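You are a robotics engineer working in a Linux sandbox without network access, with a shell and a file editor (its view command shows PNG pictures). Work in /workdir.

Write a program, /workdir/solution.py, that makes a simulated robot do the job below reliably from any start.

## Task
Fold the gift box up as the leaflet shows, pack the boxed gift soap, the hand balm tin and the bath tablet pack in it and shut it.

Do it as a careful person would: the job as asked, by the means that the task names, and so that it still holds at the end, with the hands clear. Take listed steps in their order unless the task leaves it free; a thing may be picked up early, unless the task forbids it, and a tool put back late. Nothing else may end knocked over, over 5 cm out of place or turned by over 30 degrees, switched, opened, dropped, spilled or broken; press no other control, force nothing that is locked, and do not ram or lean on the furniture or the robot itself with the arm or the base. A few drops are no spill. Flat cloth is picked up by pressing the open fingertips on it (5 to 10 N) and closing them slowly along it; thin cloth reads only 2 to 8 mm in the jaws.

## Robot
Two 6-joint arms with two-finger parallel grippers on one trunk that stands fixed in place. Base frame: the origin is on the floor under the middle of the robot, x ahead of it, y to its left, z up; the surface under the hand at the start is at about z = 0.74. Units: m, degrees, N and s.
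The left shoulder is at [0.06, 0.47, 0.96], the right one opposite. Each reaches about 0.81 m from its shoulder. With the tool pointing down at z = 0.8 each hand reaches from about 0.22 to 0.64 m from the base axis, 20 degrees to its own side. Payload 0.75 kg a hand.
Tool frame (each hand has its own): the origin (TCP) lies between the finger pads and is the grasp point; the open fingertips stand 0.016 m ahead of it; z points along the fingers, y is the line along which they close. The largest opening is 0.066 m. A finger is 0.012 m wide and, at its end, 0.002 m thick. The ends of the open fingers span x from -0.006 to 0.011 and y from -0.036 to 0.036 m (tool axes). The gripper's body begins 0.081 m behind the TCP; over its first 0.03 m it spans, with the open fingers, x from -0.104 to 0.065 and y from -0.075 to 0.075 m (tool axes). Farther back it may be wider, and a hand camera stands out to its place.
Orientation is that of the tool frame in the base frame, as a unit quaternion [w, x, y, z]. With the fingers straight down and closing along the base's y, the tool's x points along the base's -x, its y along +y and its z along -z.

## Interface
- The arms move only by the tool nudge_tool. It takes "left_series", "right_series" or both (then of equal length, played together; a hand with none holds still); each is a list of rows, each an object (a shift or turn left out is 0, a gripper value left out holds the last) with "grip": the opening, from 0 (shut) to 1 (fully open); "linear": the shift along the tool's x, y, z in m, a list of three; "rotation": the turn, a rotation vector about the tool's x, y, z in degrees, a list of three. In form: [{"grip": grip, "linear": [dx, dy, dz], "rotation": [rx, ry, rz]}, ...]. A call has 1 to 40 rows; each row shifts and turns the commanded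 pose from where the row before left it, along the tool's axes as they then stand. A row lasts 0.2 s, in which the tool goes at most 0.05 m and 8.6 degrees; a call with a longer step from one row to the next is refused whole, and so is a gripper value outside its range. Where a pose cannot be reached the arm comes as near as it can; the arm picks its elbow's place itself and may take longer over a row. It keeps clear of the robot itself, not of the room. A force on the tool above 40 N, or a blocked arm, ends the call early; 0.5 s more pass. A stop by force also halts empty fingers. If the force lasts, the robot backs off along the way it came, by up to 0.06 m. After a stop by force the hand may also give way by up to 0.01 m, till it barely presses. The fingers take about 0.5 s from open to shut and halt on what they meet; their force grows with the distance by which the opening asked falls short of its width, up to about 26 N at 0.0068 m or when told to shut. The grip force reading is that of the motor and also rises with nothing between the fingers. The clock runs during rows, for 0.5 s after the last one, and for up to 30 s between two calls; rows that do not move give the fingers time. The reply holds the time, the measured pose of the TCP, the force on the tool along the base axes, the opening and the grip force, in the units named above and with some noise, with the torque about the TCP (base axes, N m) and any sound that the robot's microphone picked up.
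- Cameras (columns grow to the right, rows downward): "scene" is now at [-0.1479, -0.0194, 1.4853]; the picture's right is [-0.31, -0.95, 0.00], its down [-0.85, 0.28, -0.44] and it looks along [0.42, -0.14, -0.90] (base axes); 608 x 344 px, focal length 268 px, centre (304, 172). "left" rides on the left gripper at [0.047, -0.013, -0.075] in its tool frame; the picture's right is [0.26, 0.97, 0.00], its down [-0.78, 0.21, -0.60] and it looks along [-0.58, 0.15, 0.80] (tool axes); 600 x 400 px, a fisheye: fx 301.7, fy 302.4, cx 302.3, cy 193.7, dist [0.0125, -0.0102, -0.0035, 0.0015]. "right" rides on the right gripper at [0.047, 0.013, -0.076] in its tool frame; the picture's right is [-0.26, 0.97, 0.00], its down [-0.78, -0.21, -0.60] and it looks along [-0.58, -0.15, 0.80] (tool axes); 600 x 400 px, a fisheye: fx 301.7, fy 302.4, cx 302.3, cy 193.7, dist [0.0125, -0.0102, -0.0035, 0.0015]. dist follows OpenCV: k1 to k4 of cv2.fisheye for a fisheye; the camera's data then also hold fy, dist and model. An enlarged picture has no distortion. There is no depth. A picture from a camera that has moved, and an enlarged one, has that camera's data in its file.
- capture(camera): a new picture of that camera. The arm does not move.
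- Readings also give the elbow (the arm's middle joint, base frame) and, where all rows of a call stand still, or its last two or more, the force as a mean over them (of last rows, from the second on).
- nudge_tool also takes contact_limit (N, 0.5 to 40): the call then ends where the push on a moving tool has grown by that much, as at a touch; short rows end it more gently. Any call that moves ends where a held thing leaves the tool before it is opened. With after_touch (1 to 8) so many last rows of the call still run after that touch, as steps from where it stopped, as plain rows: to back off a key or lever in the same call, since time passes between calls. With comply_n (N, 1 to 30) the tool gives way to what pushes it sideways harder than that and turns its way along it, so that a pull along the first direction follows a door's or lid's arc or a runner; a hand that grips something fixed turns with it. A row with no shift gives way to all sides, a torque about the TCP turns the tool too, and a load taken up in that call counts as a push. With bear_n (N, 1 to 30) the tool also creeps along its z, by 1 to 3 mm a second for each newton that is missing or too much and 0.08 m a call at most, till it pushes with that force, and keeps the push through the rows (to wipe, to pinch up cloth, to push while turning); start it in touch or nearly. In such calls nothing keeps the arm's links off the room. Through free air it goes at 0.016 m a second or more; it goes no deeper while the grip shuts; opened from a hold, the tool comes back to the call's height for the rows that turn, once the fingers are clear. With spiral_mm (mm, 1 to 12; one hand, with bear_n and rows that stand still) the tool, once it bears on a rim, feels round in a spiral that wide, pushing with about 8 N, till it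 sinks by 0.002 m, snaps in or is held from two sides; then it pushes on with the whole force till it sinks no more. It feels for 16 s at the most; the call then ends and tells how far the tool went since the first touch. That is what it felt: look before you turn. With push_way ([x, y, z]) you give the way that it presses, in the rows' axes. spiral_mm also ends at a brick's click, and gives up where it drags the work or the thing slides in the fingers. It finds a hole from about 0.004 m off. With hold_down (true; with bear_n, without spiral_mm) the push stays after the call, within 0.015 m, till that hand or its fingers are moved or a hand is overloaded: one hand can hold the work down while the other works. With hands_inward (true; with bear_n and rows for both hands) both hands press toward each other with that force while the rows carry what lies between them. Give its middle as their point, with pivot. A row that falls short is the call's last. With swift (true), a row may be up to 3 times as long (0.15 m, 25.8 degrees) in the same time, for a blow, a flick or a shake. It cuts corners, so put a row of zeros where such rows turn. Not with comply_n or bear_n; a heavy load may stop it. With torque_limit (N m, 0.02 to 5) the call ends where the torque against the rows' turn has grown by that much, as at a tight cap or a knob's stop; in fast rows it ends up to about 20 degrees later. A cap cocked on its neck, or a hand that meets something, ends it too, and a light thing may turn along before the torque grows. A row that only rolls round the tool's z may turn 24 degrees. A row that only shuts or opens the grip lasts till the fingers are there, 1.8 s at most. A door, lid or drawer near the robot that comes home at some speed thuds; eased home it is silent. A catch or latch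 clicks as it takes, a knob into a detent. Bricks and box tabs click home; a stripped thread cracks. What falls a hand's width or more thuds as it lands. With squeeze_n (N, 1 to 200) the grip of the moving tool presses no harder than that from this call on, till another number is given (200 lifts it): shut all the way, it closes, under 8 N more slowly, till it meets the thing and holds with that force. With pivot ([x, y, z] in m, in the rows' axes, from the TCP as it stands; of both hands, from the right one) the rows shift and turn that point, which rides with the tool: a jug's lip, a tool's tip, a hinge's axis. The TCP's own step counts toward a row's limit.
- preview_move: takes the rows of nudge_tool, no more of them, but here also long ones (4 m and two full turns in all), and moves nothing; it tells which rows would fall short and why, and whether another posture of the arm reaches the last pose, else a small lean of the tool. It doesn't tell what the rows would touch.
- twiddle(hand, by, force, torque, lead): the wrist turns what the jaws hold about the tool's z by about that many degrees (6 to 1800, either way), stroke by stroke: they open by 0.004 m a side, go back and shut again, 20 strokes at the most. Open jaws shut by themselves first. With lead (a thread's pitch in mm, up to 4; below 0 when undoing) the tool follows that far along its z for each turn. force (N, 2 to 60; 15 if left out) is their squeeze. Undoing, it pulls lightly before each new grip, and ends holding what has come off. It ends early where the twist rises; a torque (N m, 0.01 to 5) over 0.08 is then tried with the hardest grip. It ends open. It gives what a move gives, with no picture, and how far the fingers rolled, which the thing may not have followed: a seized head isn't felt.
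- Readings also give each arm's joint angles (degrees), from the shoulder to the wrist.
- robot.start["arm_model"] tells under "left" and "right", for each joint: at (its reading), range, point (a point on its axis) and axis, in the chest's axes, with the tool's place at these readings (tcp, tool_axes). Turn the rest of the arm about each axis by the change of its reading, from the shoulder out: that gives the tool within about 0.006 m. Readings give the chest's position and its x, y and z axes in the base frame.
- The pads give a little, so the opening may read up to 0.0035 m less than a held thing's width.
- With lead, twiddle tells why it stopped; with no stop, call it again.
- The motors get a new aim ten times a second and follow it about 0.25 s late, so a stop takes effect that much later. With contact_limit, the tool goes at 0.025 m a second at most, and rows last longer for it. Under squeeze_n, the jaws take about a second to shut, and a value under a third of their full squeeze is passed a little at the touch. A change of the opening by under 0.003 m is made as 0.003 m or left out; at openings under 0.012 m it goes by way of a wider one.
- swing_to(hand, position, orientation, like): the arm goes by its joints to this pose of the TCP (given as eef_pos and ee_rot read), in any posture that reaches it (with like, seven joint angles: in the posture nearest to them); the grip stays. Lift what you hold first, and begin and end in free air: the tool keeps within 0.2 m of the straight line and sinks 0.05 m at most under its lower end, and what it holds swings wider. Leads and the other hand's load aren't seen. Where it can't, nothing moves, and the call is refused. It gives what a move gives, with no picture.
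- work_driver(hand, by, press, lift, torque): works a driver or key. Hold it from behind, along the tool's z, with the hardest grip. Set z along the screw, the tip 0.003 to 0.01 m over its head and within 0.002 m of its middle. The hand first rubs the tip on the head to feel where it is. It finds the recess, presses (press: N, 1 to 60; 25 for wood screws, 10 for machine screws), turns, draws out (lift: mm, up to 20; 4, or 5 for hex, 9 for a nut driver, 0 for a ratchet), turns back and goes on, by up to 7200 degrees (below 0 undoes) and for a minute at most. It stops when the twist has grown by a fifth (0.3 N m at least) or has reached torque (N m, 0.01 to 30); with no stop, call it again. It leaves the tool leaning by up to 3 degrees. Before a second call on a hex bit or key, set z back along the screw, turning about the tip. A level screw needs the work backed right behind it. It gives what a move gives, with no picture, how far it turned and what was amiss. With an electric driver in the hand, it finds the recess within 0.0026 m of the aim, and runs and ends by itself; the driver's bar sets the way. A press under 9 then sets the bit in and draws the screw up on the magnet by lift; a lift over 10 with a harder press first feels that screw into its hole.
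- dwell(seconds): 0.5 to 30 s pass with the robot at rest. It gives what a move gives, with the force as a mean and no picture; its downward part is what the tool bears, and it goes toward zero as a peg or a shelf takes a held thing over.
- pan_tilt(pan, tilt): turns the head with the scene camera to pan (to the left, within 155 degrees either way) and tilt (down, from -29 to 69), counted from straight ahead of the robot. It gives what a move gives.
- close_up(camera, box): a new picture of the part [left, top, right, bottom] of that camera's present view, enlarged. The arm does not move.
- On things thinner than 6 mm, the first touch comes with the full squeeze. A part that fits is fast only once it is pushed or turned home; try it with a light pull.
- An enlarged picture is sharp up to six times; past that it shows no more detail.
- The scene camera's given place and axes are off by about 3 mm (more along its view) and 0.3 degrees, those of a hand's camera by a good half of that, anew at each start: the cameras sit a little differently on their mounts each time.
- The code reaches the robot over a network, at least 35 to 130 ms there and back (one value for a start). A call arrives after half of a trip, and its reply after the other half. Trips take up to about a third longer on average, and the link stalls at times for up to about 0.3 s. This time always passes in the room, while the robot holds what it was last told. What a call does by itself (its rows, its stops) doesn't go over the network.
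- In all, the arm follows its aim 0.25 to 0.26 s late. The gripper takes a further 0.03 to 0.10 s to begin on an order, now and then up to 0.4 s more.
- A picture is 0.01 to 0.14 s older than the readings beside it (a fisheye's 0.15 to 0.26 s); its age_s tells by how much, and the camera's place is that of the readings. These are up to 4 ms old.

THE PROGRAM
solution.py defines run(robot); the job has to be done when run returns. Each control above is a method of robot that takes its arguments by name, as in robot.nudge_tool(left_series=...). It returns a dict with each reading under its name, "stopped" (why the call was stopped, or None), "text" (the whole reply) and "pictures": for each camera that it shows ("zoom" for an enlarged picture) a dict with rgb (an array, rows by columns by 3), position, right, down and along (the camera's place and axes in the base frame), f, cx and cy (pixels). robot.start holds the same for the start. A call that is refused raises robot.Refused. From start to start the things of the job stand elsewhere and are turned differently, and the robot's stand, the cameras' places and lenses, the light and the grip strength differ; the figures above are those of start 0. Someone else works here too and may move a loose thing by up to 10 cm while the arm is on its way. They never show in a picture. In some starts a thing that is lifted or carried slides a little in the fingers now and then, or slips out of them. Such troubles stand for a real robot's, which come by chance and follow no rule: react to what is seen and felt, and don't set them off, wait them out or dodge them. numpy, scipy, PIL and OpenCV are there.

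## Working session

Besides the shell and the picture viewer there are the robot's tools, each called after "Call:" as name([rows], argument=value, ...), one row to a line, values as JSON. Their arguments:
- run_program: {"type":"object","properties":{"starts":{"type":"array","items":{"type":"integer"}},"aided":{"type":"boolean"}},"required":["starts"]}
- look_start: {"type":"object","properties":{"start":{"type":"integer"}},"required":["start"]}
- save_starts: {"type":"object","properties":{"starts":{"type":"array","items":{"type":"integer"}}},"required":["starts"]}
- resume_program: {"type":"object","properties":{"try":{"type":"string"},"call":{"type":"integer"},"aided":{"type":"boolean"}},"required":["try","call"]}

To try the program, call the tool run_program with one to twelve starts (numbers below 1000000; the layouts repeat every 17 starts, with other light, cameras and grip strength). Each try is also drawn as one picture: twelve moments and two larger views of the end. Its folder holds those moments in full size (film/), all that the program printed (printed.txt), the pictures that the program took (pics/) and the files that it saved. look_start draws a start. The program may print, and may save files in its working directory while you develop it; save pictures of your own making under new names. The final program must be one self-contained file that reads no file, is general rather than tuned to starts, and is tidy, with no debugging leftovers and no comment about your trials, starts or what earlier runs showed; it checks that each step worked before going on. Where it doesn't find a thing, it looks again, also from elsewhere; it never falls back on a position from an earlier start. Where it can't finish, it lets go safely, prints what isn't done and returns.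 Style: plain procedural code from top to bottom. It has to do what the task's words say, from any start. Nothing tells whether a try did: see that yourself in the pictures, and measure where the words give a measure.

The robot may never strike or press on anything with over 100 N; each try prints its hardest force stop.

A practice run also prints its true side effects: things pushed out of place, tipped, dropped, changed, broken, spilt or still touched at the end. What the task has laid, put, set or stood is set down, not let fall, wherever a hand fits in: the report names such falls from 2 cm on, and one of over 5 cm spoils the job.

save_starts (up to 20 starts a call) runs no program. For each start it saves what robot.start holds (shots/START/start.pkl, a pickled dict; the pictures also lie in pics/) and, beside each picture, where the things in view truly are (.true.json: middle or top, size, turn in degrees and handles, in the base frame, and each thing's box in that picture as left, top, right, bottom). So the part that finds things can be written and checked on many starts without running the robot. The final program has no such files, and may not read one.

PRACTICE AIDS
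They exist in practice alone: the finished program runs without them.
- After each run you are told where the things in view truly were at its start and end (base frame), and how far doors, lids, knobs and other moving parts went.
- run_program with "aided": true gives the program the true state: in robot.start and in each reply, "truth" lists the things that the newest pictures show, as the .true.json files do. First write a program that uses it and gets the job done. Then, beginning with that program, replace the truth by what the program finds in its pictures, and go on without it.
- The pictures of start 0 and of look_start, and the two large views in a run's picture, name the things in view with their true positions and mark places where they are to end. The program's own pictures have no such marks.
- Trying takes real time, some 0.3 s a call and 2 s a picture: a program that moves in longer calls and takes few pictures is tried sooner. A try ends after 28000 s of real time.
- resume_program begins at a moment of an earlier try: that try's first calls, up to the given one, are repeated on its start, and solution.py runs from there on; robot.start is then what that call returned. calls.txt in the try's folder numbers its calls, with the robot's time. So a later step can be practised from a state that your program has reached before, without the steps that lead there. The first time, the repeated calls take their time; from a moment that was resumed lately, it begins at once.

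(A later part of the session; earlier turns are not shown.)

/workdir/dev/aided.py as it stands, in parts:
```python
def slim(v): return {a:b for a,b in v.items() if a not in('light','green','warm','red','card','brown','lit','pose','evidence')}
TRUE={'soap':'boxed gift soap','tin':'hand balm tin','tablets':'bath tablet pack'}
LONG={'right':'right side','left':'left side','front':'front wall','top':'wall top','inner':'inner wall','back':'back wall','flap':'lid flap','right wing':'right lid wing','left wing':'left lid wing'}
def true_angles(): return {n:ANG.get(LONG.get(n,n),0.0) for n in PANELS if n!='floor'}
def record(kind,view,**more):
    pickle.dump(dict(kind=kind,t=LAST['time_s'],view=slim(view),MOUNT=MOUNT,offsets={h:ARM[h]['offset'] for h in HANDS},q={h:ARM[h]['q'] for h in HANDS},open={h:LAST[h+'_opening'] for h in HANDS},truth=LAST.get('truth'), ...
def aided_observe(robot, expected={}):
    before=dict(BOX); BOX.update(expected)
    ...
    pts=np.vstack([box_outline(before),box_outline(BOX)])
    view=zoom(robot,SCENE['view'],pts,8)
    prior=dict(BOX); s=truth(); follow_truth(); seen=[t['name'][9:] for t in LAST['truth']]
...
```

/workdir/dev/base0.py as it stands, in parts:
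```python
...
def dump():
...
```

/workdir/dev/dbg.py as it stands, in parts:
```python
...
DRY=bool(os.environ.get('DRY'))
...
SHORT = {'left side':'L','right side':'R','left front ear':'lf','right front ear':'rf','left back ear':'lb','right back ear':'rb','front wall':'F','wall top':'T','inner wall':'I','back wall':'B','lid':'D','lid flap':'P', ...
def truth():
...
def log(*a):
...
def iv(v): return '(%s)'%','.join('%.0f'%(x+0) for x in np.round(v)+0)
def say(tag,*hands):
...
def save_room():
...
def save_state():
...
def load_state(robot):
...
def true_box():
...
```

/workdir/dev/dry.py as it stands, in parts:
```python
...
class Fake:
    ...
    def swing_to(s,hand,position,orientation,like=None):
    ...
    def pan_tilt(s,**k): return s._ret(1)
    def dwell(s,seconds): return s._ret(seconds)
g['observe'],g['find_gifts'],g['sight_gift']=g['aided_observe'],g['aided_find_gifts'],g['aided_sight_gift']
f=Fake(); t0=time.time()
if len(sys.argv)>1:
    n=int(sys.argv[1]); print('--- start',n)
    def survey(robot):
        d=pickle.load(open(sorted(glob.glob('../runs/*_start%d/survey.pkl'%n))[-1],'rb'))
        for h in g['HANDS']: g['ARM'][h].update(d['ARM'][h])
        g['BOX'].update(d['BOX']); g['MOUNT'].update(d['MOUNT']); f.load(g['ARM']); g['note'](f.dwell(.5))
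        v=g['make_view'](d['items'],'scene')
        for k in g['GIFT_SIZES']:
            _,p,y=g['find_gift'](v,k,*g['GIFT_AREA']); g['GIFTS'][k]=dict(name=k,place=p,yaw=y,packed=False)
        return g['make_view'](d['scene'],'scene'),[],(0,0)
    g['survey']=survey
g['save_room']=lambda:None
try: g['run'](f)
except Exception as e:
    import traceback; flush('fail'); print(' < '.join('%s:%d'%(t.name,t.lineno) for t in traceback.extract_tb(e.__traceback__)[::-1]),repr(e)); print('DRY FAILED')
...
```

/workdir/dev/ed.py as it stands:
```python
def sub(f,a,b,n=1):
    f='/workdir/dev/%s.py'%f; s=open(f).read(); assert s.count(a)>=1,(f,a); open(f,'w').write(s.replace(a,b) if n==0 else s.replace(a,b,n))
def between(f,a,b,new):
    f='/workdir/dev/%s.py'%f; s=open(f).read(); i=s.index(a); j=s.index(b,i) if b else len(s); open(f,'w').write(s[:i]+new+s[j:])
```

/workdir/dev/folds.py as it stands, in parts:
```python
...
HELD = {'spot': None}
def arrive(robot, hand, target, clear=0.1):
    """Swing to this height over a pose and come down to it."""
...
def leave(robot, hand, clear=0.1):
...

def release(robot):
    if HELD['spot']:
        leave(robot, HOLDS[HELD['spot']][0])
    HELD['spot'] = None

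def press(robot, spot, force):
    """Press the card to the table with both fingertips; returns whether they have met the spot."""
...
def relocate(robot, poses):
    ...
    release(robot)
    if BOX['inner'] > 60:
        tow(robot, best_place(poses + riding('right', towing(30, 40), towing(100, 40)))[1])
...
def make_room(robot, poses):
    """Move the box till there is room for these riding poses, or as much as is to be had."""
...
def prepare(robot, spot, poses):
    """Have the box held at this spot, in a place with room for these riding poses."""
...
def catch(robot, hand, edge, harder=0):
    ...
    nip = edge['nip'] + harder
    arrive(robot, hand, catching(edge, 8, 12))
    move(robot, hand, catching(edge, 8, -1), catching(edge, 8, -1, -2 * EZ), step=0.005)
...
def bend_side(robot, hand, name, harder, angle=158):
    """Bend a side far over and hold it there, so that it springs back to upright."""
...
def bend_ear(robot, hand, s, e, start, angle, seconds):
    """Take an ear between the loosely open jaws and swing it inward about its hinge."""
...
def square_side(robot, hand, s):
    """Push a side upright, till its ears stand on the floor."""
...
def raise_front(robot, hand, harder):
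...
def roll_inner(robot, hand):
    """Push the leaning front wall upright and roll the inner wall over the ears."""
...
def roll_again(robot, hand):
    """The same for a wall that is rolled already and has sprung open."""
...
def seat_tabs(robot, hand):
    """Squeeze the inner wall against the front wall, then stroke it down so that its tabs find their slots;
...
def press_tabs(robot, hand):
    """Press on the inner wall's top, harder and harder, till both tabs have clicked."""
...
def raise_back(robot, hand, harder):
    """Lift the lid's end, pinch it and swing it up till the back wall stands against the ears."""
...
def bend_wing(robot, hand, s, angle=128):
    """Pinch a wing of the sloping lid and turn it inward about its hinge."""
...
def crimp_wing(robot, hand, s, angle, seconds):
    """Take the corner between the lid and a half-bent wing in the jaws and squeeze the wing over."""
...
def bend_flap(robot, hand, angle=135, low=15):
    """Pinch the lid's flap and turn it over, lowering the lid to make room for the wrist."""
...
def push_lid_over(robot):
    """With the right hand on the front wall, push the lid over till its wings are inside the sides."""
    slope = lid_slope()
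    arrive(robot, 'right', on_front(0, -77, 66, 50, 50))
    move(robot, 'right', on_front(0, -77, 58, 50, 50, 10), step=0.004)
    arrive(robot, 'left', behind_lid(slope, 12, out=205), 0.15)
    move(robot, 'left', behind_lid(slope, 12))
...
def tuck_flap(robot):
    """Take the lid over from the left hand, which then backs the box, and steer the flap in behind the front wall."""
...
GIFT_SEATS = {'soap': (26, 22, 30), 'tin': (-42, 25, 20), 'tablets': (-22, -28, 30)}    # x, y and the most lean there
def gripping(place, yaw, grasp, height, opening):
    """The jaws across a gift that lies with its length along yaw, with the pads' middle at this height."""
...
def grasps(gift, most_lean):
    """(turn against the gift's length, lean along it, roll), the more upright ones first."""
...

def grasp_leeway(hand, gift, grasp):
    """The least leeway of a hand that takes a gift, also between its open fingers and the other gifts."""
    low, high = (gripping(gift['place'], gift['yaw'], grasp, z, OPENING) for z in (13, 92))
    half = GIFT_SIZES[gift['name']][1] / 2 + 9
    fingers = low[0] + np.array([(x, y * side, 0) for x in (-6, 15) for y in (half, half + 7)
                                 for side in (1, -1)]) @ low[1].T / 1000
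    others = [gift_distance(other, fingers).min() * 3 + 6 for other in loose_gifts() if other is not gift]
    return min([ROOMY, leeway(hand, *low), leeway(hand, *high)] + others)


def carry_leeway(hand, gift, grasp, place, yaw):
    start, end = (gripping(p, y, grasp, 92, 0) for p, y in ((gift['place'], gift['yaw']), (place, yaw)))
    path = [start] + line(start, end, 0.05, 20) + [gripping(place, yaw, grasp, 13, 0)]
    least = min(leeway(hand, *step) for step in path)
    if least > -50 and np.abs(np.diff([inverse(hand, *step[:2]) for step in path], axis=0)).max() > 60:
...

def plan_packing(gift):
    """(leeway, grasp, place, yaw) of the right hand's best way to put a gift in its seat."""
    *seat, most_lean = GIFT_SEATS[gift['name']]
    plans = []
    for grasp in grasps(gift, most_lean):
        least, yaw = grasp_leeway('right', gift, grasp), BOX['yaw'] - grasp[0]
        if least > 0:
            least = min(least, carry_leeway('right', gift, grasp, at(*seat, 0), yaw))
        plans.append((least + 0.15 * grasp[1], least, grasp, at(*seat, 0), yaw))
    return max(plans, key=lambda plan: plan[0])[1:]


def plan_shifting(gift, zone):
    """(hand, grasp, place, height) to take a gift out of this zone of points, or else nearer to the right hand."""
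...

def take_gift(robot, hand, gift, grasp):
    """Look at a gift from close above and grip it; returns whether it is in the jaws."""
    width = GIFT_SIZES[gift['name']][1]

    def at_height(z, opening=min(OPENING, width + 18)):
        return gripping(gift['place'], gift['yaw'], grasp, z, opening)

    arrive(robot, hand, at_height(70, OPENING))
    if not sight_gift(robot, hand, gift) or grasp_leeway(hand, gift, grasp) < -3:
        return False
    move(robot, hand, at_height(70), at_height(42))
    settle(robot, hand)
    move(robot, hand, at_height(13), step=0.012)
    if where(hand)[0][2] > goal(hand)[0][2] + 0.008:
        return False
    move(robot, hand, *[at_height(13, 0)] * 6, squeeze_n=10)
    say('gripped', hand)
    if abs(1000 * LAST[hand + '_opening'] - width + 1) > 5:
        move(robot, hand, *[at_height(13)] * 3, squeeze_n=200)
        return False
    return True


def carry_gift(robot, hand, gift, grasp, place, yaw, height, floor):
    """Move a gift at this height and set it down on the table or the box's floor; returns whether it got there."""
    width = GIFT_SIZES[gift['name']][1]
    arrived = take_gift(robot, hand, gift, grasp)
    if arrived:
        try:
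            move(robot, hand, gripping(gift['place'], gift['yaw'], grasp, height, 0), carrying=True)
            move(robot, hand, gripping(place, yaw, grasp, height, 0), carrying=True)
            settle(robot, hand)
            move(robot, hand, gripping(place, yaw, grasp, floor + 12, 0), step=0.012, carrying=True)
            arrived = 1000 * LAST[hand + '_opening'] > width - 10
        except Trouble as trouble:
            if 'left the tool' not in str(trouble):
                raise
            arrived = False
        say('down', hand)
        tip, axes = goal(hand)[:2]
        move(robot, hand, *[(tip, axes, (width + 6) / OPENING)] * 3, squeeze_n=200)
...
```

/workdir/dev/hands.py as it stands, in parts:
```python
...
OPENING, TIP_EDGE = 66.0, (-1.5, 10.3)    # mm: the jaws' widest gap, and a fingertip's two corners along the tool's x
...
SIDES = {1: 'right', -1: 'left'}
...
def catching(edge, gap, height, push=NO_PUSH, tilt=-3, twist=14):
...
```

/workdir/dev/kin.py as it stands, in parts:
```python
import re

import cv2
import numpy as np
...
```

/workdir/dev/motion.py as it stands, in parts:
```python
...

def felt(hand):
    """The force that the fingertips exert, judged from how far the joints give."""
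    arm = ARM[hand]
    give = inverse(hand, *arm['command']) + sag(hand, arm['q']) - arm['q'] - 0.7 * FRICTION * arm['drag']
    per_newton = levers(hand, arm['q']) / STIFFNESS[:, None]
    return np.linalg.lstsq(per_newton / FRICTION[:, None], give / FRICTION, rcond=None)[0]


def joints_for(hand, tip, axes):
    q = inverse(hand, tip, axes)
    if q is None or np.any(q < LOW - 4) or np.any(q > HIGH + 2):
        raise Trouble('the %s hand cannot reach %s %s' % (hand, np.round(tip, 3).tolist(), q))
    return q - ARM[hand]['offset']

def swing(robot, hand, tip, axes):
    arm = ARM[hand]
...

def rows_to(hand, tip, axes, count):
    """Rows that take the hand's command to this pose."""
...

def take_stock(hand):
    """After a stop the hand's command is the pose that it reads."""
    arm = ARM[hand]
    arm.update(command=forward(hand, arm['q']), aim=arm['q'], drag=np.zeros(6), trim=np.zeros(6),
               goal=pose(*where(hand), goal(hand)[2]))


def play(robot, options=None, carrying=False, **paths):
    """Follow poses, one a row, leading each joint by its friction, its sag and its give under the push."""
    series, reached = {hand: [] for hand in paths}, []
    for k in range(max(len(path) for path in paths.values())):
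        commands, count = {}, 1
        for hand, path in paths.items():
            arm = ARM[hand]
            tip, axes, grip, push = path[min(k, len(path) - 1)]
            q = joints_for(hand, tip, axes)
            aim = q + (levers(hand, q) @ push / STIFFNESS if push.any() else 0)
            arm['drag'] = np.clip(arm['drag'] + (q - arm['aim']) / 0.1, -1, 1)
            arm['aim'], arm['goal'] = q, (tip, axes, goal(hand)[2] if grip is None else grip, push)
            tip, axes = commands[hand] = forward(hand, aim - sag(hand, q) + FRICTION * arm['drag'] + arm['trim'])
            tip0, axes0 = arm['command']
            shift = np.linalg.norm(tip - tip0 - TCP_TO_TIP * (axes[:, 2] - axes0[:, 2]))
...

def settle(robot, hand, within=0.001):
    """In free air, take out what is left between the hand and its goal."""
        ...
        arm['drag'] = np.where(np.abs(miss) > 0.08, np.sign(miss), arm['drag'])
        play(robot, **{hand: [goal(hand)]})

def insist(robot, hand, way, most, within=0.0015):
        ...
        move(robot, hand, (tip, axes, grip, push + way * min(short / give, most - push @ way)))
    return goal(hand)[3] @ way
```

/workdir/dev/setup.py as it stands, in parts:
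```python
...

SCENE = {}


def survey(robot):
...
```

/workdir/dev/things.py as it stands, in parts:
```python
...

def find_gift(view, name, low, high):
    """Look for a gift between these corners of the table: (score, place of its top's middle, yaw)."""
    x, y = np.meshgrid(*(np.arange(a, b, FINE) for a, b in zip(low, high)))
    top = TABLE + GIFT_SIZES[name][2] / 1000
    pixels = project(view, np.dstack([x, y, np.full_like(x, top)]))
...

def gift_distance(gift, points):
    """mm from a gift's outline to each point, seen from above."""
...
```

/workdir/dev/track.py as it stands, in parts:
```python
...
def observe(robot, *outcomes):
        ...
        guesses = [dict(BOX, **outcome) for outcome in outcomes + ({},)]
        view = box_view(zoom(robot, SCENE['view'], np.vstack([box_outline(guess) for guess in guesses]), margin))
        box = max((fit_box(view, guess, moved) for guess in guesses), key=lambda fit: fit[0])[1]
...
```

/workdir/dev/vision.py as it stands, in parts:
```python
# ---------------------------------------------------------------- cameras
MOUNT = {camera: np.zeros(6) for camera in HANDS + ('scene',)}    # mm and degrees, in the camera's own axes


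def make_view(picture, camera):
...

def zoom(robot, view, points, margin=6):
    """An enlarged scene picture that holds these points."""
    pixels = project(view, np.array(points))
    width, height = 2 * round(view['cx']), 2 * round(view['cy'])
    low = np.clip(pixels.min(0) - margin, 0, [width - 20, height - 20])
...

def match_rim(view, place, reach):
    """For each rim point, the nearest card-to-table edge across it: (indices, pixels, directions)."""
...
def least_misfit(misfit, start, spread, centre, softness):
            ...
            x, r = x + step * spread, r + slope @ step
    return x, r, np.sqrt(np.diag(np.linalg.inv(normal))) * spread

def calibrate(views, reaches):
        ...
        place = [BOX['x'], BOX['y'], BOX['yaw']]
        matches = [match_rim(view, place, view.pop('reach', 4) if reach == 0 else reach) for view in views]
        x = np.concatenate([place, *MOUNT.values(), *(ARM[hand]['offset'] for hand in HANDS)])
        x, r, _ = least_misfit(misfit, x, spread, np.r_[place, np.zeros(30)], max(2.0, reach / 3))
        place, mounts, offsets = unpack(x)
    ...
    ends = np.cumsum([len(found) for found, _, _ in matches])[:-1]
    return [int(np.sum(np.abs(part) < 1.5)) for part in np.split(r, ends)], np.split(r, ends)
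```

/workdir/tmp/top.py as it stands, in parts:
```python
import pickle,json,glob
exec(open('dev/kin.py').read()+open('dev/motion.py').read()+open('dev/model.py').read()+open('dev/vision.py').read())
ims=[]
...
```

```bash
cd /workdir && for s in 3 14 7; do dev/lg 057 $s "==== shutting" | cut -c1-190 | head -12; done; cat > tmp/fp.py <<'E'
exec(open('/workdir/dev/ttrack.py').read().split("\nif __name__")[0])
W={n:[] for n in GIFT_SIZES}
for f in sorted(glob.glob('/workdir/runs/06[12]*/obs_*_gifts.pkl'))[::2]:
    d=pickle.load(open(f,'rb')); MOUNT.update(d['MOUNT']); v=unslim(d['view'])
    for n in GIFT_SIZES:
        sc,p,y=find_gift(v,n,*GIFT_AREA); m=np.zeros(v['light'].shape,'u1'); h=np.array(GIFT_SIZES[n])/2+4
        P=p+np.array([(a*h[0],b*h[1],c) for a in(-1,1) for b in(-1,1) for c in (3,-22)])@rz(y).T/1000
        cv2.fillConvexPoly(m,cv2.convexHull(project(v,P).astype('i4')),1)
        w=unslim(dict(d['view'],rgb=cv2.inpaint(v['rgb'],m,3,cv2.INPAINT_TELEA)))
        sc,p,y=find_gift(w,n,*GIFT_AREA); W[n].append((round(float(sc),2),f[18:-10],np.round(p[:2],2).tolist()))
for n in W: print(n,sorted(W[n])[::-1][:5])
E
python3 tmp/fp.py
```

```text
==== shutting the lid 895.5
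pushed 912 l(1,-17,140) e(1,-1,0) f(-8,11,0) o50 r(-1,-78,57) e(-1,2,2) f(-3,-3,15) o50 D=48
OBS 919 D=60 B=90 lb=90 rb=90
blocked 927 l(-1,85,42) e(-1,-1,1) f(-6,5,3) o50 r(5,-53,114) e(1,0,-1) f(1,1,3) o39 P=81 D=61
entered 931 l(0,84,42) e(0,-2,1) f(-6,5,2) o50 r(4,-53,75) e(-1,4,3) f(0,1,3) o31 P=120 D=74
  !! stopped in row 8 (right hand): the force on the tool passed its limit at 40 N (the readings are from after the stop); the commanded pose is now the measured one
TROUBLE stopped in row 8 (right hand): the force on the tool passed its limit at 40 N (the readings are from after the stop); the commanded pose is now the measured one
==== shutting the lid 1196.1
pushed 1214 l(2,-15,141) e(2,1,1) f(-5,7,1) o50 r(0,-79,56) e(0,1,1) f(-2,-4,13) o50 D=48 rf=91 L=89 B=90
OBS 1221 box=333,-21,1 y-8 D=56 lb=90 rb=90 | moved (-1,-4,0)
blocked 1229 l(1,86,41) e(1,0,0) f(-6,5,2) o50 r(3,-49,122) e(-1,0,-1) f(1,0,3) o39 P=82 D=57 rf=90
entered 1233 l(0,84,41) e(0,-2,0) f(-5,6,2) o50 r(4,-54,76) e(0,3,3) f(2,1,3) o30 P=124 D=73
  !! stopped in row 8 (right hand): the force on the tool passed its limit at 40 N (the readings are from after the stop); the commanded pose is now the measured one
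TROUBLE stopped in row 8 (right hand): the force on the tool passed its limit at 40 N (the readings are from after the stop); the commanded pose is now the measured one
==== shutting the lid 977.9
pushed 994 l(3,-10,157) e(3,6,17) f(-15,24,15) o51 r(-1,-83,57) e(-1,-4,2) f(-6,-19,25) o51 box=331,-17,5 y-8 t3 D=40 lf=91 rf=91 lw=71 L=89
OBS 1002 box=332,-50,1 y-6 B=90 lw=60 lb=90 rb=90 | moved (1,-33,1)
blocked 1009 l(0,87,42) e(0,1,1) f(-5,6,2) o50 r(4,-26,156) e(0,0,0) f(3,7,1) o39 P=81
entered 1015 l(-2,83,42) e(-2,-3,1) f(-4,6,2) o50 r(4,-54,77) e(0,3,5) f(2,1,5) o30 box=331,-50,1 y-6 P=122 T=79 I=100 lb=95 rb=95 D=74 rf=90 lf=90
  !! stopped in row 8 (right hand): the force on the tool passed its limit at 40 N (the readings are from after the stop); the commanded pose is now the measured one
TROUBLE stopped in row 8 (right hand): the force on the tool passed its limit at 40 N (the readings are from after the stop); the commanded pose is now the measured one
soap [(0.0, 'start9/obs_0863', [0.19, -0.46]), (0.0, 'start9/obs_0807', [0.19, -0.46]), (0.0, 'start9/obs_0035', [0.19, -0.46]), (0.0, 'start5/obs_0104', [0.19, -0.46]), (0.0, 'start5/obs_0057', [0.21, -0.12])]
tin [(0.07, 'start16/obs_0847', [0.4, 0.06]), (0.04, 'start1/obs_0083', [0.71, 0.01]), (0.04, 'start1/obs_0035', [0.71, 0.01]), (0.03, 'start16/obs_0894', [0.39, 0.06]), (0.03, 'start13/obs_0847', [0.4, 0.05])]
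tablets [(0.1, 'start9/obs_0863', [0.7, -0.12]), (0.1, 'start9/obs_0807', [0.72, -0.12]), (0.09, 'start15/obs_0107', [0.51, -0.11]), (0.08, 'start5/obs_0057', [0.43, -0.08]), (0.08, 'start16/obs_0847', [0.22, -0.12])]
```

```bash
cd /workdir && for d in runs/05[5-9]_* runs/06*; do [ -f $d/survey.pkl ] && echo $d $(head -1 $d/out.txt); done; sed -n 45,107p dev/kin.py; grep -h "==== end\|==== pack\|==== clear" runs/062*/out.txt | tr '\n' ' '
```

```text
runs/055_start0 [185, 131, 83, 109, 111, 136, 127, 146, 129] [np.float64(0.3767), np.float64(0.0821), np.float64(23.6735)] [ 0.4 0.1 24. ]
runs/055_start1 [242, 126, 144, 130, 150, 179, 180, 174, 168] [np.float64(0.4629), np.float64(0.2523), np.float64(-1.9166)] [ 0.5 0.3 -2. ]
runs/055_start2 [175, 116, 72, 123, 97, 126, 124, 134, 127] [np.float64(0.3563), np.float64(0.1027), np.float64(14.4884)] [ 0.4 0.1 14. ]
runs/055_start3 [241, 130, 114, 140, 101, 163, 120, 159, 150] [np.float64(0.3818), np.float64(0.1531), np.float64(-0.7006)] [ 0.4 0.2 -1. ]
runs/055_start4 [223, 132, 115, 126, 110, 142, 121, 126, 134] [np.float64(0.4267), np.float64(0.161), np.float64(24.0093)] [ 0.4 0.2 24. ]
runs/055_start5 [141, 86, 61, 104, 88, 101, 120, 104, 120] [np.float64(0.2814), np.float64(0.1399), np.float64(2.017)] [0.3 0.1 2. ]
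runs/055_start6 [226, 126, 101, 116, 82, 146, 117, 142, 148] [np.float64(0.3734), np.float64(0.1479), np.float64(-17.4513)] [ 0.4 0.1 -17. ]
runs/055_start7 [190, 96, 75, 120, 79, 124, 117, 120, 124] [np.float64(0.338), np.float64(0.1591), np.float64(-8.2446)] [ 0.3 0.2 -8. ]
runs/055_start8 [242, 133, 119, 125, 129, 166, 129, 164, 137] [np.float64(0.4091), np.float64(0.1196), np.float64(-13.7687)] [ 0.4 0.1 -14. ]
runs/056_start0 [185, 129, 82, 108, 112, 136, 127, 147, 129]
runs/056_start12 [201, 123, 98, 118, 121, 136, 124, 148, 116]
runs/056_start3 [241, 131, 113, 140, 100, 163, 121, 157, 151]
runs/056_start7 [190, 97, 75, 121, 80, 124, 118, 121, 124]
runs/057_start0 [185, 130, 81, 108, 113, 137, 126, 146, 132]
runs/057_start11 [231, 118, 139, 125, 113, 163, 132, 122, 139]
runs/057_start14 [150, 79, 38, 116, 73, 126, 109, 119, 117]
runs/057_start3 [241, 131, 113, 140, 99, 162, 118, 159, 151]
runs/057_start7 [190, 97, 77, 122, 80, 123, 118, 120, 121]
runs/061_start1 [242, 125, 145, 128, 149, 179, 179, 175, 171]
runs/061_start10 [242, 131, 122, 140, 104, 192, 125, 146, 152]
runs/061_start13 [153, 93, 58, 99, 88, 96, 122, 113, 112]
runs/061_start15 [183, 104, 79, 110, 81, 131, 105, 130, 120]
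runs/061_start5 [141, 86, 61, 104, 89, 101, 119, 104, 123]
runs/062_start10 [242, 132, 123, 140, 104, 193, 125, 146, 153]
runs/062_start13 [153, 92, 58, 98, 88, 98, 122, 113, 110]
runs/062_start16 [156, 91, 61, 100, 83, 109, 118, 108, 123]
runs/062_start9 [242, 125, 99, 143, 103, 159, 123, 138, 122]
    c, s = cos_sin(degrees)
    return np.array([[c, -s, 0], [s, c, 0], [0, 0, 1]])


def shoulder(hand):
    return np.array([0.06, -0.47 * MIRROR[hand], 0.96])


def links(hand, q):
    """Elbow, wrist, fingertip and tool axes for six joint angles."""
    m = MIRROR[hand]
    base = rz(m * q[0])
    elbow = shoulder(hand) + UPPER_ARM * base @ ry(q[1] + ELBOW_SET)[:, 2]
    fore = base @ ry(q[1] + q[2] - 90)
    wrist = elbow + FOREARM * fore[:, 0]
    axes = fore @ rx(m * q[3]) @ ry(q[4]) @ rx(m * q[5]) @ FLANGE
    return elbow, wrist, wrist + (WRIST_TO_TCP + TCP_TO_TIP) * axes[:, 2], axes


def forward(hand, q):
    return links(hand, q)[2:]


def inverse(hand, tip, axes):
    """Joint angles (elbow up, wrist bent down) for a fingertip pose, or None beyond the arm's length."""
    m = MIRROR[hand]
    d = tip - (WRIST_TO_TCP + TCP_TO_TIP) * axes[:, 2] - shoulder(hand)
    span = np.linalg.norm(d)
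    if not 0.08 < span < UPPER_ARM + FOREARM:
        return None
    azimuth = np.degrees(np.arctan2(d[1], d[0]))
    slope = np.degrees(np.arcsin(d[2] / span))
    at_shoulder = np.degrees(np.arccos((UPPER_ARM ** 2 + span ** 2 - FOREARM ** 2) / (2 * UPPER_ARM * span)))
    at_wrist = np.degrees(np.arccos((FOREARM ** 2 + span ** 2 - UPPER_ARM ** 2) / (2 * FOREARM * span)))
    q1 = 90 - slope - at_shoulder - ELBOW_SET
    pitch = at_wrist - slope
    w = (rz(azimuth) @ ry(pitch)).T @ axes @ FLANGE.T
    q4 = np.degrees(np.arccos(np.clip(w[0, 0], -1, 1)))
    q3 = np.degrees(np.arctan2(w[1, 0], -w[2, 0]))
    q5 = np.degrees(np.arctan2(w[0, 1], w[0, 2]))
    return np.array([m * azimuth, q1, pitch + 90 - q1, m * q3, q4, m * q5])


def to_quat(axes):
    x, y, z, w = Rotation.from_matrix(axes).as_quat()
    return [float(w), float(x), float(y), float(z)]


def from_quat(q):
    return Rotation.from_quat([q[1], q[2], q[3], q[0]]).as_matrix()


def rotvec(axes):
    return np.degrees(Rotation.from_matrix(axes).as_rotvec())


def from_rotvec(degrees):
    return Rotation.from_rotvec(np.radians(degrees)).as_matrix()


def read_joints(hand, reply):
    axes = from_quat(reply[hand + '_ee_rot'])
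    return inverse(hand, np.array(reply[hand + '_eef_pos']) + TCP_TO_TIP * axes[:, 2], axes)
==== clearing the table 34.6 ==== packing the gifts 862.5 ==== end 1016.3 ==== clearing the table 34.6 ==== packing the gifts 814.7 ==== end 974.2 ==== clearing the table 34.2 ==== packing the gifts 809.9 ==== end 971.4 ==== clearing the table 35.3 ==== packing the gifts 774.7 ==== end 940.2 
```

```bash
cd /workdir && cp -r dev old/dev_w7 && python3 - <<'E'
exec(open('dev/ed.py').read())
# ---- motion
between('motion',"def felt","def joints_for","")
sub('motion',"raise Trouble('the %s hand cannot reach %s %s' % (hand, np.round(tip, 3).tolist(), q))","raise Trouble('the %s hand cannot reach %s' % (hand, np.round(tip, 3).tolist()))")
between('motion',"def swing","def rows_to",'''def take_stock(hand):
    """After a stop the hand's command is the pose that it reads."""
    arm = ARM[hand]
    arm.update(command=forward(hand, arm['q']), aim=arm['q'], drag=np.zeros(6), trim=np.zeros(6),
               goal=pose(*where(hand), arm['goal'][2] if 'goal' in arm else 1.0))


def swing(robot, hand, tip, axes):
    arm, q = ARM[hand], joints_for(hand, tip, axes)
    drag = np.sign(q - arm['q'])
    led = q - sag(hand, q) + FRICTION * drag
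    command = forward(hand, led)
    stopped = note(robot.swing_to(hand=hand, position=(command[0] - TCP_TO_TIP * command[1][:, 2]).tolist(),
                                  orientation=to_quat(command[1]), like=np.insert(led, 2, 0.0).tolist()))['stopped']
    if stopped:
        take_stock(hand)
        raise Trouble(stopped)
    arm.update(command=command, aim=q, drag=drag, trim=np.zeros(6), goal=pose(tip, axes, goal(hand)[2]))


''')
s=open('dev/motion.py').read(); i=s.rindex("def take_stock"); j=s.index("def play"); open('dev/motion.py','w').write(s[:i]+s[j:])
sub('motion',"""    series, reached = {hand: [] for hand in paths}, []
""","""    joints = {hand: [joints_for(hand, *step[:2]) for step in path] for hand, path in paths.items()}
    series, reached = {hand: [] for hand in paths}, []
""")
sub('motion',"""            arm = ARM[hand]
            tip, axes, grip, push = path[min(k, len(path) - 1)]
            q = joints_for(hand, tip, axes)
""","""            arm, q = ARM[hand], joints[hand][min(k, len(path) - 1)]
            tip, axes, grip, push = path[min(k, len(path) - 1)]
""")
sub('motion',"    return goal(hand)[3] @ way\n","")
# ---- vision
sub('vision',"match_rim(view, place, view.pop('reach', 4) if reach == 0 else reach)","match_rim(view, place, reach)")
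sub('vision',"for part in np.split(r, ends)], np.split(r, ends)","for part in np.split(r, ends)]")
sub('vision',"    return x, r, np.sqrt(np.diag(np.linalg.inv(normal))) * spread","    return x, r")
sub('vision',"x, r, _ = least_misfit","x, r = least_misfit")
between('vision',"def zoom","    width, height = 2",'''def turn_head(robot, pan=8, tilt=52):
    note(robot.pan_tilt(pan=pan, tilt=tilt))
    SCENE['view'] = look(robot, 'scene')


def zoom(robot, points, margin=6):
    """An enlarged scene picture that holds these points."""
    view = SCENE['view']
    pixels = project(view, np.array(points))
''')
sub('vision',"in the camera's own axes\n","in the camera's own axes\nSCENE = {}\n")
sub('track',"zoom(robot, SCENE['view'], ","zoom(robot, ")
sub('aided',"zoom(robot,SCENE['view'],","zoom(robot,",0)
# ---- setup
between('setup',"\n\nSCENE = {}",None,'''

def measure_blank(robot):
    """Look at the flat blank with all cameras and calibrate on it; returns whether all the views agree."""
    def overview():
        return zoom(robot, rim_points(BOX['x'], BOX['y'], BOX['yaw'], RIM))

    views = [overview()]
    calibrate(views, [25, 12, 5, 3])
    y = BOX['y']
    stations = {'left': [(0.33, y + 0.15, 0.92, -10, 25, -100), (0.34, y - 0.02, 0.90, 0, 25, 0),
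                         (0.35, y - 0.02, 0.92, 0, 0, 80), (0.33, y + 0.08, 0.87, 10, 10, -50)],
                'right': [(0.33, min(y - 0.12, 0.06), 0.92, -15, -30, 100), (0.33, min(y - 0.1, 0.03), 0.92, -10, -20, 10),
                          (0.33, min(y - 0.1, -0.02), 0.90, 0, -5, 60), (0.34, min(y - 0.04, 0.09), 0.88, -20, -35, 45)]}
    for hand in HANDS:
        for *tip, lean_x, lean_y, roll in stations[hand]:
            swing(robot, hand, np.array(tip), posture(lean_x, lean_y, roll))
            views.append(look(robot, hand))
        swing(robot, hand, *PARK[hand])
    matches = calibrate(views + [overview()], [50, 40, 25, 12, 5, 3, 3])
    say('matches %s' % matches)
    return min(matches[0], matches[-1]) > 100 and min(sum(matches[1:5]), sum(matches[5:9])) > 200 and min(matches) > 15


def survey(robot):
    """Find the blank, the gifts and the free table, and learn the errors of the arms and cameras."""
    for hand in HANDS:
        swing(robot, hand, *PARK[hand])
    for pan in (8, 8, 25, -10):
        turn_head(robot, pan)
        if find_blank(SCENE['view']) > 0.4 and measure_blank(robot):
            turn_head(robot)
            find_gifts(robot)
            return map_room(SCENE['view'])
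    raise Trouble('the flat gift box cannot be made out')
''')
# ---- things
sub('things',"def find_gift(view, name, low, high):","def find_gift(view, name, low, high, floor=0.0):")
sub('things',"top = TABLE + GIFT_SIZES[name][2] / 1000","top = TABLE + (floor + GIFT_SIZES[name][2]) / 1000")
sub('things',"def gift_distance",'''def gift_views(robot):
    """Ever more looks for the gifts, with the corners of what each covers: all at once, closer with the head turned
    to either side, and from the right hand's camera above the box."""
    def between(low, high):
        return zoom(robot, [(x, y, TABLE) for x in (low[0], high[0]) for y in (low[1], high[1])], 0), low, high

    yield between(*GIFT_AREA)
    for pan, y in ((-10, -0.3), (-30, -0.55), (10, -0.05), (30, 0.2)):
        turn_head(robot, pan)
        looked = between((0.2, y), (0.78, y + 0.35))
        turn_head(robot)
        yield looked
    for x in (0.28, 0.42):
        swing(robot, 'right', np.array([x, -0.06, 0.97]), posture(0, -20, 0))
        view = look(robot, 'right')
        swing(robot, 'right', *PARK['right'])
        yield view, (x - 0.16, -0.25), (x + 0.16, 0.15)


def find_gifts(robot):
    missing = list(GIFT_SIZES)
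    for looks, (view, low, high) in enumerate(gift_views(robot)):
        for name in list(missing):
            score, place, yaw = find_gift(view, name, low, high)
            packed = BOX['inner'] > 80 and np.abs(in_box(place)[:2]).max() < 80
            if packed:
                _, place, yaw = find_gift(view, name, place[:2] - 0.07, place[:2] + 0.07, CARD)
            if score > (0.4 if looks else 0.25):
                GIFTS.setdefault(name, {}).update(name=name, place=place, yaw=yaw, packed=packed)
                missing.remove(name)
        seen_gifts(view, missing)  # DEBUG
        if not missing:
            return
    raise Trouble('the %s cannot be found' % missing[0])


def sight_gift(robot, hand, gift):
    """Look at a gift with the camera of the hand that is above it; returns whether it is still there."""
    score, place, yaw = find_gift(look(robot, hand), gift['name'], gift['place'][:2] - 0.08, gift['place'][:2] + 0.08,
                                  CARD * gift['packed'])
    off = np.linalg.norm(place - gift['place'])
    seen_gift(gift, score, place, yaw)  # DEBUG
    if score > 0.55 and off < 0.03:
        gift.update(place=place, yaw=gift['yaw'] + (yaw - gift['yaw'] + 90) % 180 - 90)
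        return True
    return score > 0.15 and off < 0.012


def gift_distance''')
# ---- folds
sub('folds',"    if BOX['inner'] > 60:","    if BOX['inner'] > 80:")
sub('folds',"def press(robot, spot",'''def let_go(robot):
    """Open the hands, draw them back and park them; the one that holds the box down goes last."""
    for hand in sorted(HANDS, key=lambda hand: bool(HELD['spot']) and HOLDS[HELD['spot']][0] == hand):
        tip, axes = where(hand)
        if np.linalg.norm(tip - PARK[hand][0]) < 0.03:
            continue
        grip, out = min(1.0, 1000 * LAST[hand + '_opening'] / OPENING + 0.2), tip - 0.045 * axes[:, 2]
        top = max(out[2], box_outline(BOX)[:, 2].max() + 0.04, TABLE + 0.1)
        for way in ([(tip, axes, grip)] * 3, [(out, axes)], [(np.r_[out[:2], top], axes)]):
            with suppress(Trouble, robot.Refused):
                move(robot, hand, *way, step=0.015, squeeze_n=200)
        with suppress(Trouble, robot.Refused):
            swing(robot, hand, *PARK[hand])
    HELD['spot'] = None


def press(robot, spot''')
sub('kin',"import re\n","import re\nfrom contextlib import suppress\n")
sub('folds',"    arrive(robot, hand, catching(edge, 8, 12))","    arrive(robot, hand, catching(edge, 8, 12), 0.1 + 0.002 * max(lid_slope(), 0))")
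sub('folds',"""    slope = lid_slope()
    arrive(robot, 'right', on_front(0, -77, 66, 50, 50))
    move(robot, 'right', on_front(0, -77, 58, 50, 50, 10), step=0.004)
""","""    arrive(robot, 'right', on_front(0, -77, 68, 50, 50))
    observe(robot)
    slope = lid_slope()
    move(robot, 'right', on_front(0, -77, 66, 50, 50), on_front(0, -77, 58, 50, 50, 10), step=0.004)
""")
between('folds',"def take_gift",None,'''def take_gift(robot, hand, gift, grasp):
    """Look at a gift from close above and grip it; returns whether it is in the jaws."""
    width = GIFT_SIZES[gift['name']][1]

    def at_height(z, opening=width + 18 - 8 * gift['packed']):
        return gripping(gift['place'], gift['yaw'], grasp, z + CARD * gift['packed'], opening)

    arrive(robot, hand, at_height(70, OPENING))
    if not sight_gift(robot, hand, gift) or grasp_leeway(hand, gift, grasp) < -6:
        return False
    move(robot, hand, at_height(70), at_height(42))
    settle(robot, hand)
    move(robot, hand, at_height(13), step=0.012)
    if where(hand)[0][2] > goal(hand)[0][2] + 0.008:
        return False
    move(robot, hand, *[at_height(13, 0)] * 6, squeeze_n=10)
    say('gripped', hand)
    if abs(1000 * LAST[hand + '_opening'] - width + 1) > 5:
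        move(robot, hand, *[at_height(13)] * 3, squeeze_n=200)
        return False
    return True


def carry_gift(robot, hand, gift, grasp, height, target):
    """Move a gift at this height and set it down where target() then says, as (place of its foot, yaw); returns
    whether it has slipped out of the jaws."""
    width, slipped = GIFT_SIZES[gift['name']][1], False
    if take_gift(robot, hand, gift, grasp):
        try:
            move(robot, hand, gripping(gift['place'], gift['yaw'], grasp, height, 0), carrying=True)
            place, yaw = target()
            move(robot, hand, gripping(place, yaw, grasp, height, 0), carrying=True)
            settle(robot, hand, carrying=True)
            move(robot, hand, gripping(place, yaw, grasp, 1000 * (place[2] - TABLE) + 12, 0), step=0.012, carrying=True)
            slipped = 1000 * LAST[hand + '_opening'] < width - 10
        except Trouble as trouble:
            if 'left the tool' not in str(trouble):
                raise
            slipped = True
        say('down', hand)
        tip, axes = goal(hand)[:2]
        move(robot, hand, *[(tip, axes, (width + 6) / OPENING)] * 3, squeeze_n=200)
    leave(robot, hand)
    return slipped
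''')
sub('motion',"def settle(robot, hand, within=0.001):","def settle(robot, hand, within=0.001, carrying=False):")
sub('motion',"play(robot, **{hand: [goal(hand)]})","play(robot, None, carrying, **{hand: [goal(hand)]})")
between('folds',"def grasp_leeway","def carry_leeway",'''def grasp_leeway(hand, gift, grasp):
    """The least leeway of a hand that takes a gift, also between its open fingers and the other gifts or the box."""
    low, high = (gripping(gift['place'], gift['yaw'], grasp, z, OPENING) for z in (13, 92))
    half = GIFT_SIZES[gift['name']][1] / 2 + 9 - 4 * gift['packed']
    tips, knuckles = (low[0] + np.array([(x, (half + y) * side, z) for x in (-6, 15) for y in (0, thick)
                                         for side in (1, -1)]) @ low[1].T / 1000 for z, thick in ((0, 7), (-48, 19)))
    room = [gift_distance(other, tips).min() * 3 + 6 for other in GIFTS.values() if other is not gift]
    if BOX['inner'] > 80:
        beyond = np.array([np.max(np.abs(in_box(point)[:2]) - [86, 79]) for point in knuckles])
        room.append(10 + (-beyond.max() if gift['packed'] else beyond.min()))
    return min([ROOMY, leeway(hand, *low), leeway(hand, *high)] + room)


''')
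between('folds',"def plan_packing","def plan_shifting",'''def plan_packing(gift):
    """(leeway, grasp) of the right hand's best way to put a gift in its seat."""
    *seat, most_lean = GIFT_SEATS[gift['name']]
    plans = []
    for grasp in grasps(gift, most_lean):
        least = grasp_leeway('right', gift, grasp)
        if least > 0:
            least = min(least, carry_leeway('right', gift, grasp, at(*seat, 0), BOX['yaw'] - grasp[0]))
        plans.append((least, grasp))
    return max(plans, key=lambda plan: plan[0] + 0.15 * plan[1][1])


''')
E
cat > dev/steps.py <<'E'


# ---------------------------------------------------------------- the job, step by step
ROLLED = {'front': 90, 'top': 85, 'inner': 95, 'left': 90, 'right': 90, 'left front ear': 90, 'right front ear': 90}
SPRUNG = {'front': 50, 'top': 55, 'inner': 62}
BACKED = {'back': 90, 'left back ear': 90, 'right back ear': 90}


def until(done, most, failure):
    """Count the attempts at something till it is done."""
    for attempt in range(most):
        if done():
            return
        yield attempt
    if not done():
        raise Trouble(failure)


def work_zone():
    """Points that the flat blank sweeps on its way to where it is folded."""
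    return np.vstack([box_outline(dict(BOX, x=x, y=y, yaw=yaw)) for end in ((0.33, 0.03, 0), (0.41, 0.03, 0))
                      for x, y, yaw in np.linspace(box_place(), end, 8)])


def shift_gift(robot, gift, zone):
    hand, grasp, spot, height = plan_shifting(gift, zone)
    say('shift %s %s %s %s %d' % (gift['name'], hand, grasp, np.round(spot * 1000), height))
    carry_gift(robot, hand, gift, grasp, height, lambda: (spot + TABLE * EZ, gift['yaw']))


def clear_table(robot):
    """Move the gifts out of the blank's way."""
    def in_the_way():
        return [gift for gift in loose_gifts() if gift_distance(gift, work_zone()).min() < 28]

    for _ in until(lambda: not in_the_way(), 12, 'the gifts could not be moved aside'):
        shift_gift(robot, min(in_the_way(), key=lambda gift: gift['place'][1]), work_zone())
        observe(robot)
        find_gifts(robot)


def fold_sides(robot):
    for name in SIDES.values():
        edge = EDGES[name]
        poses = riding('left', catching(edge, 8, 0), catching(edge, 8, 90), catching(edge, 0, 0, tilt=34),
                       catching(edge, 0, 0, tilt=34, twist=0), carrying(edge, 70), carrying(edge, 158))
        for attempt in until(lambda: BOX[name] > 82, 5, 'the %s side does not stand' % name):
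            prepare(robot, name, poses)
            bend_side(robot, 'left', name, 1.5 * attempt)
            observe(robot, {name: 93, name + ' front ear': -35, name + ' back ear': -35})


def fold_ears(robot):
    for s, e in ((-1, -1), (1, -1), (1, 1), (-1, 1)):
        spot, hand = ('back ear', 'left') if e > 0 else ('front ear', 'right')
        name = SIDES[s] + ' ' + spot
        poses = riding(hand, *(forking(s, e, a, 24) for a in (-38, 0, 50, 100, 150)), forking(s, e, -38, 48, 0, 100, 25))
        if e > 0:
            poses += riding(hand, squaring(s, 108, 42), squaring(s, 108, 100))
        for attempt in until(lambda: BOX[name] > 79, 4, 'the %s does not stay in' % name):
            prepare(robot, spot, poses)
            bend_ear(robot, hand, s, e, BOX[name], 150 + 5 * attempt, 5 + 3 * attempt)
            observe(robot, {name: 86, SIDES[s]: 90})
            if e > 0:
                square_side(robot, hand, s)
                observe(robot, {SIDES[s]: 90})


def fold_front(robot):
    edge = EDGES['front']
    poses = riding('right', catching(edge, 8, 0), catching(edge, 0, 0, tilt=34), carrying(edge, 96),
                   astride(-182, 80, 25, 50), rolling(75), rolling(0), rolling(-80), astride(-83.5, 5, 0, 0),
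                   astride(-92, 100, 0, 34), on_front(-30, -71, 56, 0, 20), on_front(-30, -71, 100, 0, 20))
    prepare(robot, 'front', poses)
    for attempt in until(lambda: BOX['front'] > 25, 4, 'the front wall does not come up'):
        raise_front(robot, 'right', attempt)
        observe(robot, {'front': 43})
    for _ in until(lambda: len(CLICKS) >= 2 and BOX['inner'] > 80, 6, 'the tabs have not clicked home'):
        if BOX['inner'] < 30:
            roll_inner(robot, 'right')
        else:
            roll_again(robot, 'right')
        BOX.update(ROLLED)
        seat_tabs(robot, 'right')
        observe(robot, SPRUNG)
        if BOX['inner'] > 80:
            press_tabs(robot, 'right')
            observe(robot, SPRUNG)


def fold_back(robot):
    edge = EDGES['back']
    poses = riding('left', catching(edge, 8, 0), catching(edge, 0, 0, tilt=34), scooping(9, 48, 22, 66),
                   *(scooping(a, 90 - a, 30, 0) for a in (28, 60, 96)))
    for attempt in until(lambda: lid_slope() > 24, 4, 'the back wall does not come up'):
        prepare(robot, 'lid', poses)
        raise_back(robot, 'left', attempt)
        BOX['lid'] = -1.5
        observe(robot, {'back': 37})


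def fold_wings(robot):
    for s, side in SIDES.items():
        name, crimps = side + ' wing', 0
        for _ in until(lambda: BOX[name] > 91 - 2 * crimps, 6, 'the %s does not stay in' % name):
            fold_back(robot)
            if BOX[name] < 55:
                prepare(robot, 'lid', riding('left', on_wing(s, 0, 40, 55), *(on_wing(s, a, 0) for a in (0, 45, 90, 128))))
                bend_wing(robot, 'left', s)
                observe(robot, {'back': BOX['back'], name: 73})
            else:
                prepare(robot, 'lid', riding('left', crimping(s, 73, 14, 55, 16), crimping(s, 90, 14, 55, 16),
                                             *(crimping(s, a) for a in (73, 120, 170))))
                crimp_wing(robot, 'left', s, min(168 + 4 * crimps, 176), 5 + 3 * crimps)
                observe(robot, {'back': BOX['back'], name: 95})
                crimps += 1


def fold_flap(robot):
    for _ in until(lambda: BOX['flap'] > 58, 4, 'the flap does not stay bent'):
        prepare(robot, 'lid', riding('left', on_flap(lid_slope(), 0, 40, 45), on_flap(lid_slope(), 0, 0),
                                     on_flap(25, 70, 0), on_flap(15, 135, 0)))
        bend_flap(robot, 'left')
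        observe(robot, {'back': BOX['back'] - 8, 'flap': 77})


def closing_poses():
    slope = lid_slope()
    return (riding('left', behind_lid(slope, 12, out=205), *(behind_lid(a) for a in (slope, 60, 90, 120, 150)),
                   behind_lid(152, 0, 0, 75, 40), behind_box(15, 115), behind_box(0))
            + riding('right', on_front(0, -77, 58, 50, 50), on_front(0, -150, 100, 50, 50), tucking(152, 77, back=50),
                     tucking(159, 113), on_lid(-55, 56, 5), on_lid(-55, 100, 5)))


def well_packed(gift):
    """Whether a gift lies in the box, clear of where the wings and the flap go."""
    run = np.arange(-76, 77, 4)
    lining = [at(x, y, 0) for x in (-76, 76) for y in run] + [at(x, y, 0) for x in run for y in (-60, 76)]
    return gift['packed'] and gift_distance(gift, np.array(lining)).min() > 0


def pack_gift(robot, gift):
    def seat():
        observe(robot)
        return at(*GIFT_SEATS[gift['name']][:2], CARD), BOX['yaw'] - grasp[0]

    slipped = False
    for _ in until(lambda: well_packed(gift) and not slipped, 10, 'the %s is not in its place' % gift['name']):
        room, grasp = plan_packing(gift)
        say('pack %s %.0f %s' % (gift['name'], room, grasp))
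        slipped = room > 0 and carry_gift(robot, 'right', gift, grasp, 92, seat)
        if room <= 0 and not gift['packed']:
            shift_gift(robot, gift, box_outline(BOX))
        observe(robot)
        find_gifts(robot)


def pack_gifts(robot):
    poses = closing_poses()
    for x, y, lean in GIFT_SEATS.values():
        poses += riding('right', *(gripping(at(x, y, 0), BOX['yaw'], (0, 5 - lean, 0), z, 0) for z in (15, 92)))
    release(robot)
    make_room(robot, poses)
    press_tabs(robot, 'right')
    observe(robot)
    find_gifts(robot)
    for name in list(GIFT_SIZES) * 2:
        pack_gift(robot, GIFTS[name])


def shut_lid(robot):
    for _ in until(lambda: lid_slope() > 175, 3, 'the lid does not shut'):
        push_lid_over(robot)
        observe(robot, dict(BACKED, lid=59, flap=BOX['flap']))
        tuck_flap(robot)
        observe(robot, dict(BACKED, lid=90, flap=88))


STEPS = (('finding the things', survey), ('clearing the table', clear_table), ('folding the sides', fold_sides),
         ('folding the ears', fold_ears), ('folding the front wall', fold_front), ('raising the back wall', fold_back),
         ('bending the wings', fold_wings), ('bending the flap', fold_flap), ('packing the gifts', pack_gifts),
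         ('shutting the lid', shut_lid))


def run(robot):
    note(robot.start)
    for hand in HANDS:
        take_stock(hand)
    for number, (what, step) in enumerate(STEPS):
        for attempt in range(3):
            try:
                if attempt and ROOM:
                    observe(robot)
                    find_gifts(robot)
                step(robot)
                break
            except (Trouble, robot.Refused) as trouble:
                print('Trouble with %s: %s' % (what, trouble))
                let_go(robot)
        else:
            print('Not done: ' + ', '.join(what for what, _ in STEPS[number:]))
            return
    print('The gift box is folded, packed and shut.')
E
python3 - <<'E'
exec(open('/workdir/dev/ed.py').read())
sub('folds',"""    release(robot)
    if BOX['inner'] > 80:""","""    release(robot)
    find_gifts(robot)
    if BOX['inner'] > 80:""")
between('aided',"def aided_observe",None,'''def seen_box(view,box,support,outcomes):
    s=truth(); t=true_box(); seen=[k['name'][9:] for k in LAST.get('truth',[])]; e=''
    if t is not None:
        p=np.array([box[n] for n in PLACE]); GAUGE.setdefault('d',p-t); e='err'+iv((p-t-GAUGE['d'])*[1000,1000,1])
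        e+=''.join(' %s?%.0f/%.0f'%(SHORT[LONG.get(n,n)],box[n],a) for n,a in true_angles().items() if n in FOLDS and LONG.get(n,n) in seen and abs(box[n]-a)>4)
    record('box',view,before=dict(BOX),outcomes=outcomes,fit=box,seen=seen,angles=true_angles())
    log('OBS t=%.1f @%s %d %.2f %s moved%s | %s %s'%(LAST['time_s'],iv([1000*box['x'],1000*box['y'],box['yaw']]),len(support),np.mean(support>0),' '.join('%s:%.0f'%(SHORT[LONG.get(n,n)],box[n]) for n in FOLDS if abs(box[n]-BOX[n])>2),
        iv([1000*(box['x']-BOX['x']),1000*(box['y']-BOX['y']),box['yaw']-BOX['yaw']]),e,' '.join(k for k in s.split() if k[:2] in('T=','I='))))
    save_state()
def gift_error(name,place):
    for t in LAST.get('truth',[]):
        if t['name']==TRUE[name] and 'd' in GAUGE: return 'e'+iv(1000*(place[:2]-t['centre'][:2]-GAUGE['d'][:2]))+(' TILT%d z%d'%(t['tilt'],1000*t['centre'][2]-740) if t['tilt']>5 or t['centre'][2]>.757 else '')
    return ''
def seen_gifts(view,missing):
    now=str([np.round(g['place']/.01) for g in GIFTS.values()])
    if missing or now!=GAUGE.get('gifts'):
        record('gifts',view,d=GAUGE.get('d'),BOX=dict(BOX)); GAUGE['gifts']=now
        log('GIFTS',*['%s%s%.0f %s'%(n,'IN'+iv(in_box(g['place'])[:2])if g['packed'] else iv(g['place'][:2]*1000),g['yaw'],gift_error(n,g['place'])) for n,g in GIFTS.items()],*missing); save_state()
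def seen_gift(gift,score,place,yaw):
    log('SIGHT %s %.2f %s dyaw %.0f'%(gift['name'],score,iv(1000*(place-gift['place'])[:2]),(yaw-gift['yaw']+90)%180-90))
if DRY:
    def observe(robot,*outcomes):
        if outcomes and outcomes[0] is not SPRUNG: BOX.update(outcomes[0])
    def find_gifts(robot): pass
    def sight_gift(robot,hand,gift): return True
    _carry=carry_gift
    def carry_gift(robot,hand,gift,grasp,height,target):
        _carry(robot,hand,gift,grasp,height,target); p,y=target(); gift.update(place=p+.02*EZ,yaw=y,packed=p[2]>TABLE)
''')
sub('dry',"g['observe'],g['find_gifts'],g['sight_gift']=g['aided_observe'],g['aided_find_gifts'],g['aided_sight_gift']\n","")
between('dry',"    def survey(robot):","g['save_room']",'''    def survey(robot):
        d=pickle.load(open(sorted(glob.glob('../runs/*_start%d/survey.pkl'%n))[-1],'rb'))
        for h in g['HANDS']: g['ARM'][h].update(d['ARM'][h])
        g['BOX'].update(d['BOX']); g['MOUNT'].update(d['MOUNT']); f.load(g['ARM']); g['note'](f.dwell(.5))
        if 'GIFTS' in d: g['GIFTS'].update(d['GIFTS'])
        else:
          v=g['make_view'](d['items'],'scene')
          for k in g['GIFT_SIZES']:
            _,p,y=g['find_gift'](v,k,*g['GIFT_AREA']); g['GIFTS'][k]=dict(name=k,place=p,yaw=y,packed=False)
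        g['SCENE']['view']=g['make_view'](d['scene'],'scene'); g['map_room'](g['SCENE']['view'])
    g['STEPS']=(('finding',survey),)+g['STEPS'][1:]
''')
E
cat > dev/x_full.py <<'E'
_run=run
def logged(what,step):
    def go(robot):
        log('==== '+what,LAST['time_s']); say(what); wait(robot,.5); step(robot)
        if step is survey:
            save_room(); pickle.dump(dict(scene=slim(SCENE['view']),GIFTS=GIFTS,ARM=ARM,BOX=BOX,MOUNT=MOUNT),open('survey.pkl','wb'))
    return what,go
def run(robot):
    global STEPS,print,take_stock
    STEPS=[logged(*s) for s in STEPS[FIRST:LAST_STEP]]
    if not DRY: print=lambda *a:log('PRINT',*a)
    if 'STATE' in globals():
        load_state(robot); _stock=take_stock; skip=[1,1]
        take_stock=lambda h:skip.pop() if skip else _stock(h)
        if 'left_eef_pos' not in robot.start or DRY: robot.start=dict(LAST)
    _run(robot)
    log('==== end',LAST['time_s'])
E
./mk x_full dry=9,16 | cut -c1-220
```

```text
--- start 9
The gift box is folded, packed and shut.
  NEAR before end {'swing right card': '-15(0,-45,133)'}
dry ok: calls 371 drags 8 time 728 cpu 39
--- start 16
The gift box is folded, packed and shut.
  NEAR before end {'swing right card': '-15(0,-45,133)'}
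dry ok: calls 405 drags 10 time 771 cpu 48
```

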